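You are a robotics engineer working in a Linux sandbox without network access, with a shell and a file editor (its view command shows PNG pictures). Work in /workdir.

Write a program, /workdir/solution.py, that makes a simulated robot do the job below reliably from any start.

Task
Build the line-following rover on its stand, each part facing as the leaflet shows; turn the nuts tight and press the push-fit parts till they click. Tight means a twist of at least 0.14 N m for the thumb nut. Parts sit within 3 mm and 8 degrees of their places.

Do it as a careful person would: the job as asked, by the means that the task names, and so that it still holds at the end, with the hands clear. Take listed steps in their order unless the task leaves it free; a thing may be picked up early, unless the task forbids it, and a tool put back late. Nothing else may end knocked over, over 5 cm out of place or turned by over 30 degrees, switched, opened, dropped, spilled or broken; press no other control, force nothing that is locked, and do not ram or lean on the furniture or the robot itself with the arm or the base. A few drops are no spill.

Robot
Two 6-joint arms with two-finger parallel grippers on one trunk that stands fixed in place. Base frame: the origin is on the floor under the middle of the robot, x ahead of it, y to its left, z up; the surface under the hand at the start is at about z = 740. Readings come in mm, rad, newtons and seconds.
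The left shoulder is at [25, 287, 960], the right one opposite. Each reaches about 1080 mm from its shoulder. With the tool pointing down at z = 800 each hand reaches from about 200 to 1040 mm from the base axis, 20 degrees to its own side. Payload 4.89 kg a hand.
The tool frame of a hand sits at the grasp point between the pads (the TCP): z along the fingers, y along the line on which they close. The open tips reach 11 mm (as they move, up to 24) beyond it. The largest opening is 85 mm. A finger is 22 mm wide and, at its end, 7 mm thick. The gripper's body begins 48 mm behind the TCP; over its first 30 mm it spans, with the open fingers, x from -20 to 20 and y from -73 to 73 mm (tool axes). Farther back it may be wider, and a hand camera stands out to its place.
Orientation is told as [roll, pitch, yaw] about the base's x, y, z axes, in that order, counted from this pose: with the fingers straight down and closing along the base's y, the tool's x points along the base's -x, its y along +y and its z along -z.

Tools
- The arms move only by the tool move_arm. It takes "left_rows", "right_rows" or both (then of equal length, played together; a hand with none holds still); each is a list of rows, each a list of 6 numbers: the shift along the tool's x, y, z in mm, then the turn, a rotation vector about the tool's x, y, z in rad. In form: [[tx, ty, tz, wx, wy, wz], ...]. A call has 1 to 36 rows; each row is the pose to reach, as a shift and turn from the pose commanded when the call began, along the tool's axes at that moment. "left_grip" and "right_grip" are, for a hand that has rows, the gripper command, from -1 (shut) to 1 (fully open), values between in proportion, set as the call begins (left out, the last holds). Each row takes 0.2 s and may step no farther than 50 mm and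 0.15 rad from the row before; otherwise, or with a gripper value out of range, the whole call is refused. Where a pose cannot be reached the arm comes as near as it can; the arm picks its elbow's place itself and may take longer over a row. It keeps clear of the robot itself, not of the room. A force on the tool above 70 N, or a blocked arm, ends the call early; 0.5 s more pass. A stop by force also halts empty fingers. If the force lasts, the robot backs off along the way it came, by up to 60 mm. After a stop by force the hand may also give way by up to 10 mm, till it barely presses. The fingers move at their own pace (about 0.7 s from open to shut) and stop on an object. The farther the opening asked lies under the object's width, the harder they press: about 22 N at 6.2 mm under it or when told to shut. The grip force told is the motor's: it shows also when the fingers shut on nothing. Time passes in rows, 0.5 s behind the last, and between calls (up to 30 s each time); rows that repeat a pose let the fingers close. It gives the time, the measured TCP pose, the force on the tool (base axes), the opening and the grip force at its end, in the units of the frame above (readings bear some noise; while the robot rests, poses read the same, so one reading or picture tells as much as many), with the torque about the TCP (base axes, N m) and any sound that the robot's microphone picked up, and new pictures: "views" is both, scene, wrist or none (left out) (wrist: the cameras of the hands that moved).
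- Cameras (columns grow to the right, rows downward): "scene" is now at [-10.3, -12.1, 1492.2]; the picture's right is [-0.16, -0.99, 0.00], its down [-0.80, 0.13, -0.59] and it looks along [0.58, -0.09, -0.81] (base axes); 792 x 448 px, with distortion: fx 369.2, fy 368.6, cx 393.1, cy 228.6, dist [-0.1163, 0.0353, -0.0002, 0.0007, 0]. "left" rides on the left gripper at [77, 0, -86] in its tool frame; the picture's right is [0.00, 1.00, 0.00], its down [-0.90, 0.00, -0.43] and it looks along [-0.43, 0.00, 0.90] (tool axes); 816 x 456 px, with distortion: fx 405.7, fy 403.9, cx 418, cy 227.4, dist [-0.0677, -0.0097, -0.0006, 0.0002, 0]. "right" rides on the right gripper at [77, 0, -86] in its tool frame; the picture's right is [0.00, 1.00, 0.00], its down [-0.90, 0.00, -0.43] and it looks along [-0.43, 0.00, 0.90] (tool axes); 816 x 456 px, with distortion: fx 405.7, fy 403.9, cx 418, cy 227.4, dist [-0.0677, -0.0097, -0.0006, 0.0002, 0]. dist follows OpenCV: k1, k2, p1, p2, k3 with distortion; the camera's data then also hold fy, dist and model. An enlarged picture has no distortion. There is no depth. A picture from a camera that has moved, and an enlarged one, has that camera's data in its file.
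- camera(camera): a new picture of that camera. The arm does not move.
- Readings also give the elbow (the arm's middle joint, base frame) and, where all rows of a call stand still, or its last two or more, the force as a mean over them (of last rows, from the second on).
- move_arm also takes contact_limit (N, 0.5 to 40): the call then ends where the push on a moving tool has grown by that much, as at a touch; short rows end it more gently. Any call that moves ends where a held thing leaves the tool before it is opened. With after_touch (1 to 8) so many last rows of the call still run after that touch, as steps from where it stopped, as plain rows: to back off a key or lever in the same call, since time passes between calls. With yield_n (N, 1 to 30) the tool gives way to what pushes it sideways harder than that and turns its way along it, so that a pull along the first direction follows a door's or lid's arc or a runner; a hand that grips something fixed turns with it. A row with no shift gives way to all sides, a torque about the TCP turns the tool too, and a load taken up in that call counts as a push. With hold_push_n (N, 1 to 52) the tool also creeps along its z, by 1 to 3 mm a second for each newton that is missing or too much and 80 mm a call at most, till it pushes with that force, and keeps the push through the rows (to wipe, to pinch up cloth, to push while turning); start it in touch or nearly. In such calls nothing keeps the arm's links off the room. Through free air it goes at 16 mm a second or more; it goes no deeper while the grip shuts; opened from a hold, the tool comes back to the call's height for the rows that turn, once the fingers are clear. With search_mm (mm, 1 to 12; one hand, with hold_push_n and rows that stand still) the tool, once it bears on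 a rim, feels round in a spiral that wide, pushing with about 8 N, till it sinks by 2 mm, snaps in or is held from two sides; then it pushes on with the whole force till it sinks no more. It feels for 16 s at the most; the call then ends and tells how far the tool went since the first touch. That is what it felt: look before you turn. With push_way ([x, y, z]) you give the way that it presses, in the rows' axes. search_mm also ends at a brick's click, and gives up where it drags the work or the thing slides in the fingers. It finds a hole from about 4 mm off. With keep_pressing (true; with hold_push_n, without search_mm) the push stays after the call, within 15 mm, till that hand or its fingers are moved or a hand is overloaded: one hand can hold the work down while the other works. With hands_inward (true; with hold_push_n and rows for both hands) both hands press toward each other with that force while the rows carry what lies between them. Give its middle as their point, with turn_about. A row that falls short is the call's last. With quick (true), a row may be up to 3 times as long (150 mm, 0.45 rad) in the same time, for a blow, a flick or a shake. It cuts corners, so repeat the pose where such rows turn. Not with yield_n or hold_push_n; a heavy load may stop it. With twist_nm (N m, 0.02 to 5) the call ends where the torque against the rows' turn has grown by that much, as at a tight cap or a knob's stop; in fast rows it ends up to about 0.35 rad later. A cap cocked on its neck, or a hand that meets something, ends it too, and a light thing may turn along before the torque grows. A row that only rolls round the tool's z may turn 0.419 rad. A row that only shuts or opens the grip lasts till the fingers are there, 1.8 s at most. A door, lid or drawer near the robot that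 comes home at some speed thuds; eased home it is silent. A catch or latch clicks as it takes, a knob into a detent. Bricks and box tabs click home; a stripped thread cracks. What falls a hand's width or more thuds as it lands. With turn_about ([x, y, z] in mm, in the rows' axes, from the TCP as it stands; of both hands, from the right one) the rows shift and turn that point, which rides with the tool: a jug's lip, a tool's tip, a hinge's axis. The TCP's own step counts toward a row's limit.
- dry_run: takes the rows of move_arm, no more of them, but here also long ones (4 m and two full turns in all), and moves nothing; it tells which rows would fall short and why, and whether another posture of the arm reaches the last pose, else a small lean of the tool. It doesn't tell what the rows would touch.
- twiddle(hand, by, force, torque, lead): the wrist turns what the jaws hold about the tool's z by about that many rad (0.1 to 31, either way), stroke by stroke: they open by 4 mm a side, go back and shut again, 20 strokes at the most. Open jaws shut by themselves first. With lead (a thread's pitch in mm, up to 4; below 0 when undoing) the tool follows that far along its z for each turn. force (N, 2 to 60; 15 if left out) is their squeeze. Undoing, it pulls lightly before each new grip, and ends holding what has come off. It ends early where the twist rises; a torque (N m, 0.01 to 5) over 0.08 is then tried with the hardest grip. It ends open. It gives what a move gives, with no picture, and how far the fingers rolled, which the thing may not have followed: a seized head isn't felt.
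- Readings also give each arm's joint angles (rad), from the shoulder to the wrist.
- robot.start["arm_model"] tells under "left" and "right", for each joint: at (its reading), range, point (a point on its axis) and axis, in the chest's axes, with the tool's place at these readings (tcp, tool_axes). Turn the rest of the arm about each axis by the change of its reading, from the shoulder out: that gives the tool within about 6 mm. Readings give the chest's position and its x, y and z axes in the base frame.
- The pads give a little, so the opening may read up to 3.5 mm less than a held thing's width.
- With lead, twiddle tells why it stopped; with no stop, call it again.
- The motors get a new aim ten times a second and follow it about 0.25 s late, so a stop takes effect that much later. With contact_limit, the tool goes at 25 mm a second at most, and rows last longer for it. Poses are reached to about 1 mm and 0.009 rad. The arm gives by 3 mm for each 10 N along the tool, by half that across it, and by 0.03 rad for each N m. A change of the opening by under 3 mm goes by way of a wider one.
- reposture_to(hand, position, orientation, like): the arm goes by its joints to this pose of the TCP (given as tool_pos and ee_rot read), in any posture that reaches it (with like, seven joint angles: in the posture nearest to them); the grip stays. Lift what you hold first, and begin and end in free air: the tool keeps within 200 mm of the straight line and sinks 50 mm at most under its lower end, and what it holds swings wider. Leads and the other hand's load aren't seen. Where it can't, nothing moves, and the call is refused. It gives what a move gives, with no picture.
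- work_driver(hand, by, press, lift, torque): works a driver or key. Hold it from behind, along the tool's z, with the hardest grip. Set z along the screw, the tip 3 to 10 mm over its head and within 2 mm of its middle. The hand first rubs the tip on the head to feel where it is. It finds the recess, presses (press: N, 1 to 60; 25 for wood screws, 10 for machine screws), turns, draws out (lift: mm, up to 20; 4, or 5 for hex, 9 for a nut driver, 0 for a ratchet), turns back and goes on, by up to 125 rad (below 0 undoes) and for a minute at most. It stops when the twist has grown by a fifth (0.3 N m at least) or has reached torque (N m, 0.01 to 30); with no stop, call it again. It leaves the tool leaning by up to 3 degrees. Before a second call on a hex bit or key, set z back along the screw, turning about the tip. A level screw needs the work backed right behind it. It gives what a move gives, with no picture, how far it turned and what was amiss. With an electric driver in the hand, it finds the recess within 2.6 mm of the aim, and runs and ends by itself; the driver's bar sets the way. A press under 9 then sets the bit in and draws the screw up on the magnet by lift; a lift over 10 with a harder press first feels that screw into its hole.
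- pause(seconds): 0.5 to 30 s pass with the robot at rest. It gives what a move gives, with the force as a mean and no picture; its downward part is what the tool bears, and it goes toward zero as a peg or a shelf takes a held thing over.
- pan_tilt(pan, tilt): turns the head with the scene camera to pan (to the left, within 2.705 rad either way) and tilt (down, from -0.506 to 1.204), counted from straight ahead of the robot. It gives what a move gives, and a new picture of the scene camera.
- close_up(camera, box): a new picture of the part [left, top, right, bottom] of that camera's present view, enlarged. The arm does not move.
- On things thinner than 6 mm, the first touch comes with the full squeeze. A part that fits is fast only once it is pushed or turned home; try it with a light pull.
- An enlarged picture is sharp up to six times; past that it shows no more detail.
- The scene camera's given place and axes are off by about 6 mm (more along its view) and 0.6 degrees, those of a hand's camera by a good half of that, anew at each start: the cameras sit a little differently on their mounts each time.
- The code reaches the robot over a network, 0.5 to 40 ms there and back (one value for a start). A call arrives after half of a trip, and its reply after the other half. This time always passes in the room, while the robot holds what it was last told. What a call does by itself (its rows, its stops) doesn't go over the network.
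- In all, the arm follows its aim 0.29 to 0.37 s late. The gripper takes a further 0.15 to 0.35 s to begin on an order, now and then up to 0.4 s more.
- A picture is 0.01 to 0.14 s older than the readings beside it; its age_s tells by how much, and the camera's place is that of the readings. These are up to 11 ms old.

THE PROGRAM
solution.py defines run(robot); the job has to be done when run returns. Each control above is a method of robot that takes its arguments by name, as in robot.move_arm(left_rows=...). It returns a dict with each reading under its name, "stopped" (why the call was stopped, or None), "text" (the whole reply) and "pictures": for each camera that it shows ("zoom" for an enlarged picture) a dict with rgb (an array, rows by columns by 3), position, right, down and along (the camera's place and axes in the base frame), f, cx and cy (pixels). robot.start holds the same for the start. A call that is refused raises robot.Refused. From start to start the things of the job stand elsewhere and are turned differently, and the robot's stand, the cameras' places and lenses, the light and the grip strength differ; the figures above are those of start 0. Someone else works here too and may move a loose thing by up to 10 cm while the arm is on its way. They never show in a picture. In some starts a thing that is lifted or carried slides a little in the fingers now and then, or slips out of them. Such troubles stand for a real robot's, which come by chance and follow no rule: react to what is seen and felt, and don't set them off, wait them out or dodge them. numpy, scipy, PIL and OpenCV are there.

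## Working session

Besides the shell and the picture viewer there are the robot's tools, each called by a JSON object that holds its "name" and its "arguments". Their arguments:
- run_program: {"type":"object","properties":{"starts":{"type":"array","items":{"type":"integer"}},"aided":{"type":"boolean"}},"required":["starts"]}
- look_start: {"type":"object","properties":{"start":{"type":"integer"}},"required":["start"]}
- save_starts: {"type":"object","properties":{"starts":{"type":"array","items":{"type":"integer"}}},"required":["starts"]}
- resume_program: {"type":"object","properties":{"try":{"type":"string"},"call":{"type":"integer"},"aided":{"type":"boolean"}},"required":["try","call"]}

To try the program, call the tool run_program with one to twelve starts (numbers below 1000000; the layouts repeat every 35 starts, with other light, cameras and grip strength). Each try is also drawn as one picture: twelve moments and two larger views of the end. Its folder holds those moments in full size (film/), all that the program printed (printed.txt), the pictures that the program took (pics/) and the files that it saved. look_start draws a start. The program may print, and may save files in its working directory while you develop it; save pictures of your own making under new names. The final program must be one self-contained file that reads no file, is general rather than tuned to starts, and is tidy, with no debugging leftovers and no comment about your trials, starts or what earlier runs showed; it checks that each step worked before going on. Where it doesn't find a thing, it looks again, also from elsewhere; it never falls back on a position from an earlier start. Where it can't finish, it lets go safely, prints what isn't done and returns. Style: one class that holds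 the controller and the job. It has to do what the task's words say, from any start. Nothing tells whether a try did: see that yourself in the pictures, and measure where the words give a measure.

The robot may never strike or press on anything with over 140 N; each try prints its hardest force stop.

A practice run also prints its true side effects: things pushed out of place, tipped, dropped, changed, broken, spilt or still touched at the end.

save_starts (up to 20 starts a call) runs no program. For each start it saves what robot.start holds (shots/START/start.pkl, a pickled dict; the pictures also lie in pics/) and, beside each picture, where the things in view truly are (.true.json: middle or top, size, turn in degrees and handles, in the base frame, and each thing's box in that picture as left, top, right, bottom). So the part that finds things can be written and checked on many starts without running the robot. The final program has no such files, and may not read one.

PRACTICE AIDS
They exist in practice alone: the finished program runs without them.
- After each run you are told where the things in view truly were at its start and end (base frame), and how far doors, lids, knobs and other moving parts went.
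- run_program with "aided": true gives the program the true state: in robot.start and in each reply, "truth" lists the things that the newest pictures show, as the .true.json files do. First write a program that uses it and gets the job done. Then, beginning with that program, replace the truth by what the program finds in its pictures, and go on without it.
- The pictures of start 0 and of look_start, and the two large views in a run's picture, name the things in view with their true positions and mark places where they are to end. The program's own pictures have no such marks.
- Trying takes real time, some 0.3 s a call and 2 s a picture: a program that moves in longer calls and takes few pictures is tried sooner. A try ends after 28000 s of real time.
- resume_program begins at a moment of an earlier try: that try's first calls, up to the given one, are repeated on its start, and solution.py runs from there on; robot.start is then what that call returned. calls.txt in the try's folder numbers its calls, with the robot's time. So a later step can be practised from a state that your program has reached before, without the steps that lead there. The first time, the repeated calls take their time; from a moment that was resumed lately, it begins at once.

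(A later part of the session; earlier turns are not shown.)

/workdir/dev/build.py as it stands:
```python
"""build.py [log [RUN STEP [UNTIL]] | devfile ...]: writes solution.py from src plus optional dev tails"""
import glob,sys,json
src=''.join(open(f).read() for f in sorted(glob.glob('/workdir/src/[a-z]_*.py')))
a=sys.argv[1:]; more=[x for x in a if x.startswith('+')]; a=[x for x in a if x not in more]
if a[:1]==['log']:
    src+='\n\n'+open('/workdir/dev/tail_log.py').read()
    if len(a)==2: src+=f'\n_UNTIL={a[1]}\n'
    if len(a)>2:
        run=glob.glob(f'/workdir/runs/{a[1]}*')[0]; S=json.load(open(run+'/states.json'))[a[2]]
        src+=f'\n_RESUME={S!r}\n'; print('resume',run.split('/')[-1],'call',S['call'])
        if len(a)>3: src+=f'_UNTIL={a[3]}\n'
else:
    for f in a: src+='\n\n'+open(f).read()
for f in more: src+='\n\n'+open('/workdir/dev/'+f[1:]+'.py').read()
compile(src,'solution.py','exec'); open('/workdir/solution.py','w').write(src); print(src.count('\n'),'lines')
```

{"name": "run_program", "arguments": {"starts": [95,97,38,1006,1010,1012,1025,1030,1034,1038]}}

```text
start 95: the program ran to its end; ended at 2289 s after 972 calls; force stops 0; side effects: none; picture: runs/037_start95/film.png
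truly, at the start (base frame, mm): long spacer middle [825.0, 410.0, 755.0], turned -121.0 degrees; long spacer middle [580.0, 90.0, 755.0], turned -101.0 degrees; long spacer middle [549.0, 397.0, 755.0], turned -113.0 degrees; long spacer middle [738.0, 177.0, 755.0], turned -31.0 degrees; top deck middle [936.0, 287.0, 757.0], turned 101.0 degrees; gear motor middle [701.0, 448.0, 759.0], turned 90.0 degrees; rover wheel middle [740.0, 245.0, 776.0], turned -175.0 degrees; line sensor middle [699.0, 381.0, 758.0], turned -10.0 degrees; gear motor middle [621.0, -17.0, 757.0], turned -150.0 degrees; rover wheel middle [740.0, -65.0, 776.0], turned -175.0 degrees; line sensor middle [619.0, -339.0, 750.0], turned 58.0 degrees; battery cell middle [584.0, 320.0, 757.0], turned 135.0 degrees; battery cell middle [680.0, 312.0, 757.0], turned 27.0 degrees; thumb nut middle [687.0, -83.0, 754.0], turned 82.0 degrees; thumb nut middle [678.0, 6.0, 746.0], turned 169.0 degrees; thumb nut middle [793.0, -331.0, 746.0], turned -5.0 degrees
truly, at the end (base frame, mm): long spacer middle [759.0, 138.0, 787.0], turned 99.0 degrees; long spacer middle [682.0, 47.0, 787.0], turned -118.0 degrees; long spacer middle [757.0, 40.0, 787.0], turned -123.0 degrees; long spacer middle [683.0, 134.0, 787.0], turned 149.0 degrees; top deck middle [721.0, 90.0, 810.0], turned -91.0 degrees; gear motor middle [803.0, 132.0, 783.0], turned -91.0 degrees; rover wheel middle [815.0, 158.0, 783.0], turned 179.0 degrees; line sensor middle [653.0, 117.0, 782.0], turned -91.0 degrees; gear motor middle [801.0, 46.0, 783.0], turned -91.0 degrees; rover wheel middle [813.0, 19.0, 783.0], turned 0.0 degrees; line sensor middle [652.0, 65.0, 782.0], turned 89.0 degrees; battery cell middle [728.0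, 73.0, 784.0], turned -91.0 degrees; battery cell middle [728.0, 107.0, 784.0], turned 89.0 degrees; thumb nut middle [681.0, 47.0, 812.0], turned -101.0 degrees; thumb nut middle [683.0, 135.0, 812.0], turned 156.0 degrees; thumb nut middle [757.0, 41.0, 812.0], turned -129.0 degrees
The rover is built.
real 3351 s; {'FAILED': 1, 'HUNT': 1, 'PROD': 4}

start 97: the program ran to its end; ended at 2390 s after 918 calls; force stops 0; side effects: none; picture: runs/037_start97/film.png
truly, at the start (base frame, mm): long spacer middle [533.0, 129.0, 763.0], turned 79.0 degrees; long spacer middle [627.0, 290.0, 763.0], turned 29.0 degrees; long spacer middle [791.0, 249.0, 755.0], turned -27.0 degrees; long spacer middle [636.0, 135.0, 763.0], turned -86.0 degrees; top deck middle [881.0, 127.0, 757.0], turned -93.0 degrees; gear motor middle [525.0, 19.0, 751.0], turned -112.0 degrees; rover wheel middle [690.0, 95.0, 776.0], turned -173.0 degrees; line sensor middle [507.0, 311.0, 750.0], turned -82.0 degrees; gear motor middle [803.0, -176.0, 751.0], turned -95.0 degrees; rover wheel middle [690.0, -215.0, 776.0], turned -176.0 degrees; line sensor middle [506.0, -234.0, 750.0], turned 51.0 degrees; battery cell middle [773.0, 32.0, 749.0], turned -86.0 degrees; battery cell middle [897.0, 238.0, 749.0], turned 22.0 degrees; thumb nut middle [554.0, -388.0, 754.0], turned 94.0 degrees; thumb nut middle [569.0, -289.0, 754.0], turned 157.0 degrees; thumb nut middle [690.0, -164.0, 746.0], turned -15.0 degrees
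truly, at the end (base frame, mm): long spacer middle [632.0, -104.0, 787.0], turned -73.0 degrees; long spacer middle [707.0, -110.0, 787.0], turned 26.0 degrees; long spacer middle [708.0, -12.0, 787.0], turned -100.0 degrees; long spacer middle [632.0, -16.0, 787.0], turned 21.0 degrees; top deck middle [671.0, -60.0, 810.0], turned -91.0 degrees; gear motor middle [753.0, -18.0, 783.0], turned -91.0 degrees; rover wheel middle [765.0, 8.0, 783.0], turned 179.0 degrees; line sensor middle [602.0, -85.0, 782.0], turned -91.0 degrees; gear motor middle [751.0, -104.0, 783.0], turned -91.0 degrees; rover wheel middle [763.0, -131.0, 783.0], turned 177.0 degrees; line sensor middle [602.0, -33.0, 782.0], turned 89.0 degrees; battery cell middle [678.0, -77.0, 784.0], turned -91.0 degrees; battery cell middle [678.0, -43.0, 784.0], turned -91.0 degrees; thumb nut middle [707.0, -110.0, 812.0], turned 80.0 degrees; thumb nut middle [631.0, -104.0, 812.0], turned 79.0 degrees; thumb nut middle [633.0, -16.0, 812.0], turned -162.0 degrees
The rover is built.
real 3603 s; {'RELAY': 1, 'PROD': 5}

start 38: the program ran to its end; ended at 2331 s after 1020 calls; force stops 0; side effects: none; picture: runs/037_start38/film.png
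truly, at the start (base frame, mm): long spacer middle [840.0, 514.0, 755.0], turned -66.0 degrees; long spacer middle [586.0, 173.0, 755.0], turned -90.0 degrees; long spacer middle [566.0, 506.0, 755.0], turned 109.0 degrees; long spacer middle [577.0, 306.0, 763.0], turned 3.0 degrees; top deck middle [998.0, 359.0, 755.0], turned 43.0 degrees; gear motor middle [560.0, 129.0, 751.0], turned 103.0 degrees; rover wheel middle [740.0, 295.0, 776.0], turned -178.0 degrees; line sensor middle [889.0, 518.0, 750.0], turned -20.0 degrees; gear motor middle [562.0, -95.0, 757.0], turned -69.0 degrees; rover wheel middle [740.0, -15.0, 776.0], turned -175.0 degrees; line sensor middle [843.0, -213.0, 750.0], turned -27.0 degrees; battery cell middle [869.0, 351.0, 749.0], turned 143.0 degrees; battery cell middle [585.0, 448.0, 757.0], turned 15.0 degrees; thumb nut middle [548.0, -177.0, 746.0], turned -9.0 degrees; thumb nut middle [833.0, 16.0, 746.0], turned -108.0 degrees; thumb nut middle [590.0, 13.0, 754.0], turned 83.0 degrees
truly, at the end (base frame, mm): long spacer middle [759.0, 189.0, 787.0], turned 179.0 degrees; long spacer middle [683.0, 185.0, 787.0], turned 50.0 degrees; long spacer middle [757.0, 91.0, 787.0], turned 65.0 degrees; long spacer middle [681.0, 97.0, 787.0], turned 159.0 degrees; top deck middle [721.0, 140.0, 810.0], turned -91.0 degrees; gear motor middle [803.0, 182.0, 783.0], turned -91.0 degrees; rover wheel middle [815.0, 208.0, 783.0], turned 1.0 degrees; line sensor middle [652.0, 116.0, 782.0], turned -92.0 degrees; gear motor middle [802.0, 96.0, 783.0], turned -91.0 degrees; rover wheel middle [813.0, 69.0, 783.0], turned 176.0 degrees; line sensor middle [653.0, 168.0, 782.0], turned -91.0 degrees; battery cell middle [729.0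, 157.0, 784.0], turned 89.0 degrees; battery cell middle [728.0, 123.0, 783.0], turned -91.0 degrees; thumb nut middle [759.0, 189.0, 812.0], turned 66.0 degrees; thumb nut middle [682.0, 97.0, 812.0], turned 4.0 degrees; thumb nut middle [683.0, 185.0, 812.0], turned 114.0 degrees
The rover is built.
real 3368 s; {'RELAY': 2, 'PROD': 4}

start 1006: the program ran to its end; ended at 2331 s after 1006 calls; force stops 0; side effects: none; picture: runs/037_start1006/film.png
truly, at the start (base frame, mm): long spacer middle [515.0, -98.0, 755.0], turned 178.0 degrees; long spacer middle [704.0, 110.0, 755.0], turned -82.0 degrees; long spacer middle [672.0, 284.0, 755.0], turned -87.0 degrees; long spacer middle [608.0, 256.0, 763.0], turned -106.0 degrees; top deck middle [832.0, 191.0, 757.0], turned -51.0 degrees; gear motor middle [751.0, 350.0, 751.0], turned 57.0 degrees; rover wheel middle [590.0, 145.0, 776.0], turned -176.0 degrees; line sensor middle [680.0, 352.0, 750.0], turned 71.0 degrees; gear motor middle [433.0, -212.0, 759.0], turned -46.0 degrees; rover wheel middle [590.0, -165.0, 776.0], turned -174.0 degrees; line sensor middle [698.0, -405.0, 750.0], turned 166.0 degrees; battery cell middle [613.0, 83.0, 749.0], turned 71.0 degrees; battery cell middle [542.0, 263.0, 757.0], turned 169.0 degrees; thumb nut middle [725.0, -342.0, 746.0], turned 79.0 degrees; thumb nut middle [463.0, -267.0, 754.0], turned -130.0 degrees; thumb nut middle [473.0, -462.0, 746.0], turned 82.0 degrees
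truly, at the end (base frame, mm): long spacer middle [532.0, -53.0, 787.0], turned 160.0 degrees; long spacer middle [608.0, -60.0, 787.0], turned -105.0 degrees; long spacer middle [609.0, 38.0, 787.0], turned -58.0 degrees; top deck middle [571.0, -9.0, 810.0], turned -91.0 degrees; gear motor middle [653.0, 32.0, 783.0], turned -91.0 degrees; rover wheel middle [666.0, 58.0, 783.0], turned 178.0 degrees; line sensor middle [503.0, 17.0, 782.0], turned 89.0 degrees; gear motor middle [652.0, -54.0, 783.0], turned -91.0 degrees; rover wheel middle [663.0, -81.0, 783.0], turned 7.0 degrees; line sensor middle [502.0, -35.0, 782.0], turned 89.0 degrees; battery cell middle [579.0, 7.0, 784.0], turned -92.0 degrees; thumb nut middle [609.0, 38.0, 812.0], turned 158.0 degrees; thumb nut middle [533.0, 35.0, 812.0], turned -34.0 degrees; thumb nut middle [607.0, -60.0, 812.0], turned -27.0 degrees; thumb nut middle [532.0, -53.0, 812.0], turned 26.0 degrees; control module middle [591.0, -10.0, 816.0], turned -91.0 degrees
The rover is built.
real 3488 s; {'FAILED': 2, 'HUNT': 2, 'LOST': 2, 'RELAY': 1, 'PROD': 4, 'ASIDE': 1}

start 1010: the program ran to its end; ended at 2220 s after 919 calls; force stops 0; side effects: none; picture: runs/037_start1010/film.png
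truly, at the start (base frame, mm): long spacer middle [608.0, 279.0, 763.0], turned -67.0 degrees; long spacer middle [864.0, 397.0, 755.0], turned -12.0 degrees; long spacer middle [532.0, 126.0, 755.0], turned 118.0 degrees; long spacer middle [786.0, 385.0, 755.0], turned -73.0 degrees; top deck middle [878.0, 298.0, 760.0], turned -90.0 degrees; gear motor middle [504.0, 392.0, 756.0], turned 70.0 degrees; rover wheel middle [690.0, 245.0, 776.0], turned -176.0 degrees; line sensor middle [605.0, 243.0, 758.0], turned -78.0 degrees; gear motor middle [749.0, -344.0, 751.0], turned 178.0 degrees; rover wheel middle [690.0, -65.0, 776.0], turned -173.0 degrees; line sensor middle [588.0, 3.0, 750.0], turned 71.0 degrees; battery cell middle [516.0, 49.0, 749.0], turned 30.0 degrees; battery cell middle [857.0, 472.0, 749.0], turned 105.0 degrees; thumb nut middle [811.0, -17.0, 746.0], turned 103.0 degrees; thumb nut middle [800.0, -293.0, 746.0], turned -107.0 degrees; thumb nut middle [528.0, -36.0, 754.0], turned 10.0 degrees
truly, at the end (base frame, mm): long spacer middle [632.0, 46.0, 787.0], turned -47.0 degrees; long spacer middle [707.0, 40.0, 787.0], turned -16.0 degrees; long spacer middle [633.0, 134.0, 787.0], turned -114.0 degrees; long spacer middle [709.0, 138.0, 787.0], turned -176.0 degrees; top deck middle [671.0, 90.0, 810.0], turned -91.0 degrees; gear motor middle [753.0, 131.0, 783.0], turned -91.0 degrees; rover wheel middle [765.0, 158.0, 783.0], turned 179.0 degrees; line sensor middle [602.0, 65.0, 782.0], turned 89.0 degrees; gear motor middle [752.0, 45.0, 783.0], turned -91.0 degrees; rover wheel middle [763.0, 19.0, 783.0], turned 1.0 degrees; line sensor middle [603.0, 117.0, 782.0], turned 89.0 degrees; battery cell middle [678.0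, 107.0, 784.0], turned -90.0 degrees; battery cell middle [678.0, 73.0, 784.0], turned -91.0 degrees; thumb nut middle [632.0, 46.0, 812.0], turned 1.0 degrees; thumb nut middle [707.0, 40.0, 812.0], turned -152.0 degrees; thumb nut middle [633.0, 134.0, 812.0], turned 177.0 degrees
The rover is built.
real 3272 s; {'PROD': 4}

start 1012: the program ran to its end; ended at 2448 s after 1088 calls; force stops 0; side effects: none; picture: runs/037_start1012/film.png
truly, at the start (base frame, mm): long spacer middle [641.0, 126.0, 763.0], turned -168.0 degrees; long spacer middle [606.0, 75.0, 755.0], turned 59.0 degrees; long spacer middle [528.0, 245.0, 763.0], turned 159.0 degrees; long spacer middle [731.0, 350.0, 763.0], turned 115.0 degrees; top deck middle [886.0, 254.0, 758.0], turned 158.0 degrees; gear motor middle [554.0, 167.0, 759.0], turned 11.0 degrees; rover wheel middle [690.0, 145.0, 776.0], turned -176.0 degrees; line sensor middle [744.0, 223.0, 758.0], turned -105.0 degrees; gear motor middle [629.0, -145.0, 759.0], turned 5.0 degrees; rover wheel middle [701.0, -157.0, 776.0], turned -174.0 degrees; line sensor middle [779.0, -132.0, 750.0], turned -99.0 degrees; battery cell middle [525.0, 13.0, 749.0], turned -21.0 degrees; battery cell middle [558.0, 393.0, 753.0], turned 15.0 degrees; thumb nut middle [750.0, -249.0, 754.0], turned 89.0 degrees; thumb nut middle [739.0, -440.0, 746.0], turned -80.0 degrees; thumb nut middle [864.0, -373.0, 746.0], turned -23.0 degrees
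truly, at the end (base frame, mm): long spacer middle [631.0, -53.0, 787.0], turned 179.0 degrees; long spacer middle [633.0, 35.0, 787.0], turned -141.0 degrees; long spacer middle [709.0, 39.0, 787.0], turned -100.0 degrees; long spacer middle [707.0, -59.0, 787.0], turned 2.0 degrees; top deck middle [670.0, -9.0, 810.0], turned -91.0 degrees; gear motor middle [753.0, 32.0, 783.0], turned -91.0 degrees; rover wheel middle [765.0, 58.0, 783.0], turned 3.0 degrees; line sensor middle [602.0, -34.0, 782.0], turned -91.0 degrees; gear motor middle [752.0, -54.0, 783.0], turned -91.0 degrees; rover wheel middle [763.0, -81.0, 783.0], turned 179.0 degrees; line sensor middle [603.0, 17.0, 782.0], turned 89.0 degrees; battery cell middle [679.0, 7.0, 784.0], turned -91.0 degrees; battery cell middle [678.0, -27.0, 784.0], turned -91.0 degrees; thumb nut middle [633.0, 35.0, 812.0], turned 135.0 degrees; thumb nut middle [707.0, -59.0, 812.0], turned -175.0 degrees; thumb nut middle [709.0, 39.0, 812.0], turned 41.0 degrees
The rover is built.
real 3573 s; {'FAILED': 2, 'HUNT': 2, 'LOST': 2, 'RELAY': 3, 'PROD': 4, 'ASIDE': 1}

start 1025: the program ran to its end; ended at 2466 s after 1063 calls; force stops 0; side effects: none; picture: runs/037_start1025/film.png
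truly, at the start (base frame, mm): long spacer middle [757.0, 106.0, 755.0], turned -150.0 degrees; long spacer middle [451.0, 74.0, 755.0], turned -50.0 degrees; long spacer middle [458.0, 275.0, 755.0], turned -149.0 degrees; long spacer middle [573.0, 337.0, 763.0], turned 116.0 degrees; top deck middle [772.0, 202.0, 760.0], turned 93.0 degrees; gear motor middle [903.0, 254.0, 751.0], turned 83.0 degrees; rover wheel middle [640.0, 145.0, 776.0], turned -177.0 degrees; line sensor middle [438.0, 144.0, 750.0], turned -94.0 degrees; gear motor middle [559.0, -448.0, 751.0], turned 133.0 degrees; rover wheel middle [640.0, -165.0, 776.0], turned -174.0 degrees; line sensor middle [476.0, -424.0, 750.0], turned -16.0 degrees; battery cell middle [484.0, 347.0, 757.0], turned -153.0 degrees; battery cell middle [643.0, 326.0, 757.0], turned 60.0 degrees; thumb nut middle [512.0, -227.0, 754.0], turned 68.0 degrees; thumb nut middle [733.0, -432.0, 746.0], turned 116.0 degrees; thumb nut middle [463.0, -228.0, 751.0], turned 91.0 degrees
truly, at the end (base frame, mm): long spacer middle [583.0, -54.0, 787.0], turned -155.0 degrees; long spacer middle [582.0, 33.0, 787.0], turned 79.0 degrees; long spacer middle [658.0, -59.0, 787.0], turned -109.0 degrees; long spacer middle [658.0, 38.0, 787.0], turned 140.0 degrees; top deck middle [620.0, -11.0, 810.0], turned -90.0 degrees; gear motor middle [702.0, 33.0, 783.0], turned -90.0 degrees; rover wheel middle [714.0, 60.0, 783.0], turned 179.0 degrees; line sensor middle [552.0, 15.0, 782.0], turned -89.0 degrees; gear motor middle [702.0, -53.0, 783.0], turned -90.0 degrees; rover wheel middle [715.0, -79.0, 783.0], turned 0.0 degrees; line sensor middle [552.0, -37.0, 782.0], turned -91.0 degrees; battery cell middle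 [628.0, -27.0, 783.0], turned -89.0 degrees; battery cell middle [628.0, 7.0, 784.0], turned -90.0 degrees; thumb nut middle [582.0, 34.0, 812.0], turned -87.0 degrees; thumb nut middle [659.0, -59.0, 812.0], turned 40.0 degrees; thumb nut middle [658.0, 39.0, 812.0], turned 161.0 degrees
The rover is built.
real 3545 s; {'HUNT': 1, 'RELAY': 6, 'PROD': 4}

start 1030: the program ran to its end; ended at 2580 s after 1110 calls; force stops 0; side effects: none; picture: runs/037_start1030/film.png
truly, at the start (base frame, mm): long spacer middle [734.0, 254.0, 763.0], turned -34.0 degrees; long spacer middle [860.0, 225.0, 755.0], turned -56.0 degrees; long spacer middle [975.0, 201.0, 755.0], turned 52.0 degrees; long spacer middle [834.0, 75.0, 746.0], turned -80.0 degrees; top deck middle [1012.0, 89.0, 755.0], turned -175.0 degrees; gear motor middle [569.0, -11.0, 751.0], turned -44.0 degrees; rover wheel middle [762.0, 82.0, 776.0], turned -180.0 degrees; line sensor middle [620.0, 299.0, 758.0], turned 47.0 degrees; gear motor middle [745.0, -161.0, 755.0], turned 102.0 degrees; rover wheel middle [740.0, -215.0, 776.0], turned -177.0 degrees; line sensor middle [682.0, -473.0, 750.0], turned 166.0 degrees; battery cell middle [536.0, 151.0, 749.0], turned 47.0 degrees; battery cell middle [658.0, 289.0, 757.0], turned -173.0 degrees; thumb nut middle [734.0, -486.0, 746.0], turned 173.0 degrees; thumb nut middle [760.0, -418.0, 754.0], turned -17.0 degrees; thumb nut middle [842.0, -406.0, 746.0], turned -11.0 degrees
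truly, at the end (base frame, mm): long spacer middle [682.0, -104.0, 787.0], turned -160.0 degrees; long spacer middle [759.0, -11.0, 787.0], turned -160.0 degrees; long spacer middle [757.0, -110.0, 787.0], turned 69.0 degrees; long spacer middle [683.0, -16.0, 787.0], turned -61.0 degrees; top deck middle [720.0, -60.0, 810.0], turned -90.0 degrees; gear motor middle [803.0, -18.0, 783.0], turned -91.0 degrees; rover wheel middle [815.0, 8.0, 783.0], turned -1.0 degrees; line sensor middle [653.0, -33.0, 782.0], turned 89.0 degrees; gear motor middle [802.0, -104.0, 783.0], turned -91.0 degrees; rover wheel middle [813.0, -131.0, 783.0], turned 177.0 degrees; line sensor middle [652.0, -85.0, 782.0], turned -91.0 degrees; battery cell middle [728.0, -77.0, 783.0], turned -91.0 degrees; thumb nut middle [757.0, -110.0, 812.0], turned 27.0 degrees; thumb nut middle [683.0, -16.0, 812.0], turned -153.0 degrees; thumb nut middle [759.0, -12.0, 812.0], turned 62.0 degrees; thumb nut middle [682.0, -104.0, 812.0], turned -116.0 degrees
The rover is built.
real 3652 s; {'FAILED': 3, 'HUNT': 4, 'LOST': 3, 'RELAY': 5, 'PROD': 5, 'AWKWARD': 1}

start 1034: the program ran to its end; ended at 2731 s after 1229 calls; force stops 0; side effects: none; picture: runs/037_start1034/film.png
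truly, at the start (base frame, mm): long spacer middle [628.0, 340.0, 763.0], turned -149.0 degrees; long spacer middle [863.0, 303.0, 755.0], turned -102.0 degrees; long spacer middle [689.0, 306.0, 763.0], turned -4.0 degrees; long spacer middle [703.0, 202.0, 763.0], turned 178.0 degrees; top deck middle [954.0, 269.0, 755.0], turned 71.0 degrees; gear motor middle [618.0, 152.0, 759.0], turned 164.0 degrees; rover wheel middle [756.0, 144.0, 776.0], turned -177.0 degrees; line sensor middle [589.0, 62.0, 750.0], turned 47.0 degrees; gear motor middle [581.0, -23.0, 751.0], turned 11.0 degrees; rover wheel middle [740.0, -165.0, 776.0], turned -175.0 degrees; line sensor middle [668.0, -376.0, 758.0], turned 16.0 degrees; battery cell middle [706.0, 83.0, 749.0], turned 111.0 degrees; battery cell middle [544.0, 335.0, 749.0], turned -26.0 degrees; thumb nut middle [576.0, -224.0, 754.0], turned 53.0 degrees; thumb nut middle [828.0, -103.0, 746.0], turned 42.0 degrees; thumb nut middle [657.0, -114.0, 746.0], turned 179.0 degrees
truly, at the end (base frame, mm): long spacer middle [757.0, -59.0, 787.0], turned 174.0 degrees; long spacer middle [759.0, 39.0, 787.0], turned 130.0 degrees; long spacer middle [682.0, -53.0, 787.0], turned -156.0 degrees; long spacer middle [682.0, 35.0, 787.0], turned -44.0 degrees; top deck middle [720.0, -10.0, 810.0], turned -91.0 degrees; gear motor middle [803.0, 32.0, 783.0], turned -91.0 degrees; rover wheel middle [815.0, 59.0, 783.0], turned 0.0 degrees; line sensor middle [653.0, 17.0, 782.0], turned 90.0 degrees; gear motor middle [802.0, -54.0, 783.0], turned -91.0 degrees; rover wheel middle [814.0, -80.0, 783.0], turned 0.0 degrees; line sensor middle [652.0, -35.0, 782.0], turned -91.0 degrees; battery cell middle [729.0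, 7.0, 783.0], turned 88.0 degrees; battery cell middle [728.0, -27.0, 783.0], turned -90.0 degrees; thumb nut middle [758.0, -59.0, 812.0], turned 39.0 degrees; thumb nut middle [682.0, -53.0, 812.0], turned -166.0 degrees; thumb nut middle [683.0, 35.0, 812.0], turned 45.0 degrees
The rover is built.
real 3789 s; {'FAILED': 3, 'HUNT': 4, 'LOST': 4, 'RELAY': 9, 'PROD': 4}

start 1038: the program ran to its end; ended at 2412 s after 1083 calls; force stops 0; side effects: none; picture: runs/037_start1038/film.png
truly, at the start (base frame, mm): long spacer middle [844.0, 114.0, 763.0], turned -128.0 degrees; long spacer middle [923.0, 7.0, 755.0], turned 0.0 degrees; long spacer middle [918.0, 72.0, 755.0], turned -116.0 degrees; long spacer middle [736.0, 128.0, 763.0], turned 95.0 degrees; top deck middle [963.0, 312.0, 754.0], turned -46.0 degrees; gear motor middle [633.0, 60.0, 751.0], turned 116.0 degrees; rover wheel middle [790.0, 145.0, 776.0], turned -177.0 degrees; line sensor middle [856.0, 258.0, 754.0], turned 77.0 degrees; gear motor middle [795.0, -427.0, 751.0], turned -113.0 degrees; rover wheel middle [790.0, -165.0, 776.0], turned -177.0 degrees; line sensor middle [762.0, -100.0, 750.0], turned -37.0 degrees; battery cell middle [630.0, 322.0, 757.0], turned 52.0 degrees; battery cell middle [613.0, 380.0, 749.0], turned -89.0 degrees; thumb nut middle [928.0, -389.0, 746.0], turned -57.0 degrees; thumb nut middle [888.0, -305.0, 746.0], turned -150.0 degrees; thumb nut middle [884.0, -170.0, 746.0], turned 121.0 degrees
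truly, at the end (base frame, mm): long spacer middle [808.0, 38.0, 787.0], turned 166.0 degrees; long spacer middle [732.0, -54.0, 787.0], turned -102.0 degrees; long spacer middle [807.0, -59.0, 787.0], turned -124.0 degrees; long spacer middle [732.0, 34.0, 787.0], turned 114.0 degrees; top deck middle [770.0, -10.0, 810.0], turned -90.0 degrees; gear motor middle [852.0, 33.0, 783.0], turned -90.0 degrees; rover wheel middle [863.0, 59.0, 783.0], turned 1.0 degrees; line sensor middle [701.0, -36.0, 782.0], turned 89.0 degrees; gear motor middle [851.0, -53.0, 783.0], turned -90.0 degrees; rover wheel middle [863.0, -80.0, 783.0], turned 3.0 degrees; line sensor middle [701.0, 16.0, 782.0], turned -90.0 degrees; battery cell middle [777.0, 7.0, 784.0], turned -90.0 degrees; battery cell middle [777.0, -27.0, 784.0], turned -90.0 degrees; thumb nut middle [807.0, -59.0, 812.0], turned 160.0 degrees; thumb nut middle [808.0, 39.0, 812.0], turned -18.0 degrees; thumb nut middle [732.0, 34.0, 812.0], turned -6.0 degrees
The rover is built.
real 3452 s; {'FAILED': 1, 'HUNT': 1, 'LOST': 1, 'RELAY': 4, 'PROD': 4}
```

```bash
cd /workdir && python dev/build.py && python tmp/q9.py; awk 'length>120' solution.py | head; wc -l solution.py; tail -40 solution.py; grep -n -i -E "pickle|open\(|truth|debug|imwrite|\.save|start [0-9]|trial|earlier run" solution.py | head -20
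```

```text
2124 lines
unused ['run', '__init__']
undefined set()
unread fields {None, 'pull'}
self attrs undefined set()
2124 solution.py
                if self.missing(part.kind):
                    self.hunt(part.kind, part.pose[:3, 3])
            if all(t.kind is not step.kind for t in self.loose):
                self.phantoms = []
                for doubtful in [t for t in self.loose if t.share < LIKELY]:
                    self.confirm(doubtful)
                self.hunt(step.kind, middle)
            part = min((t for t in self.loose if t.kind is step.kind), default=None,
                       key=lambda t: (any(t is u for u in untouched), np.linalg.norm(t.pose[:3, 3] - middle)))
            if part is None:
                break
            if self.confirm(part) and self.work_on(part, step):
                return True
        return False

    def withdraw(self):
        """Sets down what a hand may still hold and takes both hands clear."""
        for hand in SIDE:
            if self.holding(hand):
                self.put_aside(hand)
        self.load = None
        for hand in SIDE:
            self.park(hand)

    def build(self):
        try:
            self.survey()
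            while self.to_do and self.do(self.to_do[0]):
                self.done.append(self.to_do.pop(0))
        except (RuntimeError, self.robot.Refused) as error:
            print('Stopped:', error)
        try:
            self.withdraw()
        except (RuntimeError, self.robot.Refused) as error:
            print('The hands are not clear:', error)
        print('Not done: ' + ', '.join(step.kind.name for step in self.to_do) if self.to_do else 'The rover is built.')


def run(robot):
    RoverBuilder(robot).build()
```

```bash
cd /workdir && grep -n "pull" solution.py | head -20; head -30 solution.py; python -c "import ast;ast.parse(open('solution.py').read());print('ok')"; md5sum solution.py
```

```text
755:    pull = np.stack([((project(view, points + axis * 0.01) - pixels) * normal).sum(1) for axis in (X, Y, Z)], 1)
757:    return Record(points=points, pull=pull * 100 / scale, length=length, grain=1 / scale,
782:        points, pull, length, found, worth = (np.concatenate([getattr(e, name) for e in parts])
783:                                              for name in ('points', 'pull', 'length', 'found', 'worth'))
785:        lever = np.c_[pull, np.cross(points - place[:3, 3], pull)]
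"""Builds the line-following rover on its stand, step by step as the leaflet shows.

Lengths are in mm and angles in rad; a pose is a 4x4 matrix. The parts are found by
fitting their shapes to pictures, and seated by feel.
"""
import itertools
from types import SimpleNamespace as Record

import cv2
import numpy as np
from numpy.linalg import inv as inverse
from scipy.ndimage import minimum_filter1d
from scipy.spatial import cKDTree
from scipy.spatial.transform import Rotation

X, Y, Z = np.eye(3)


# ---------------------------------------------------------------- poses

def unit(v):
    v = np.asarray(v, float)
    return v / np.maximum(np.linalg.norm(v, axis=-1, keepdims=True), 1e-12)


def turn(vector):
    return Rotation.from_rotvec(vector).as_matrix()


def turn_vector(matrix):
ok
2d64fee9be74ab45dac2610b3e9eab30  solution.py
```

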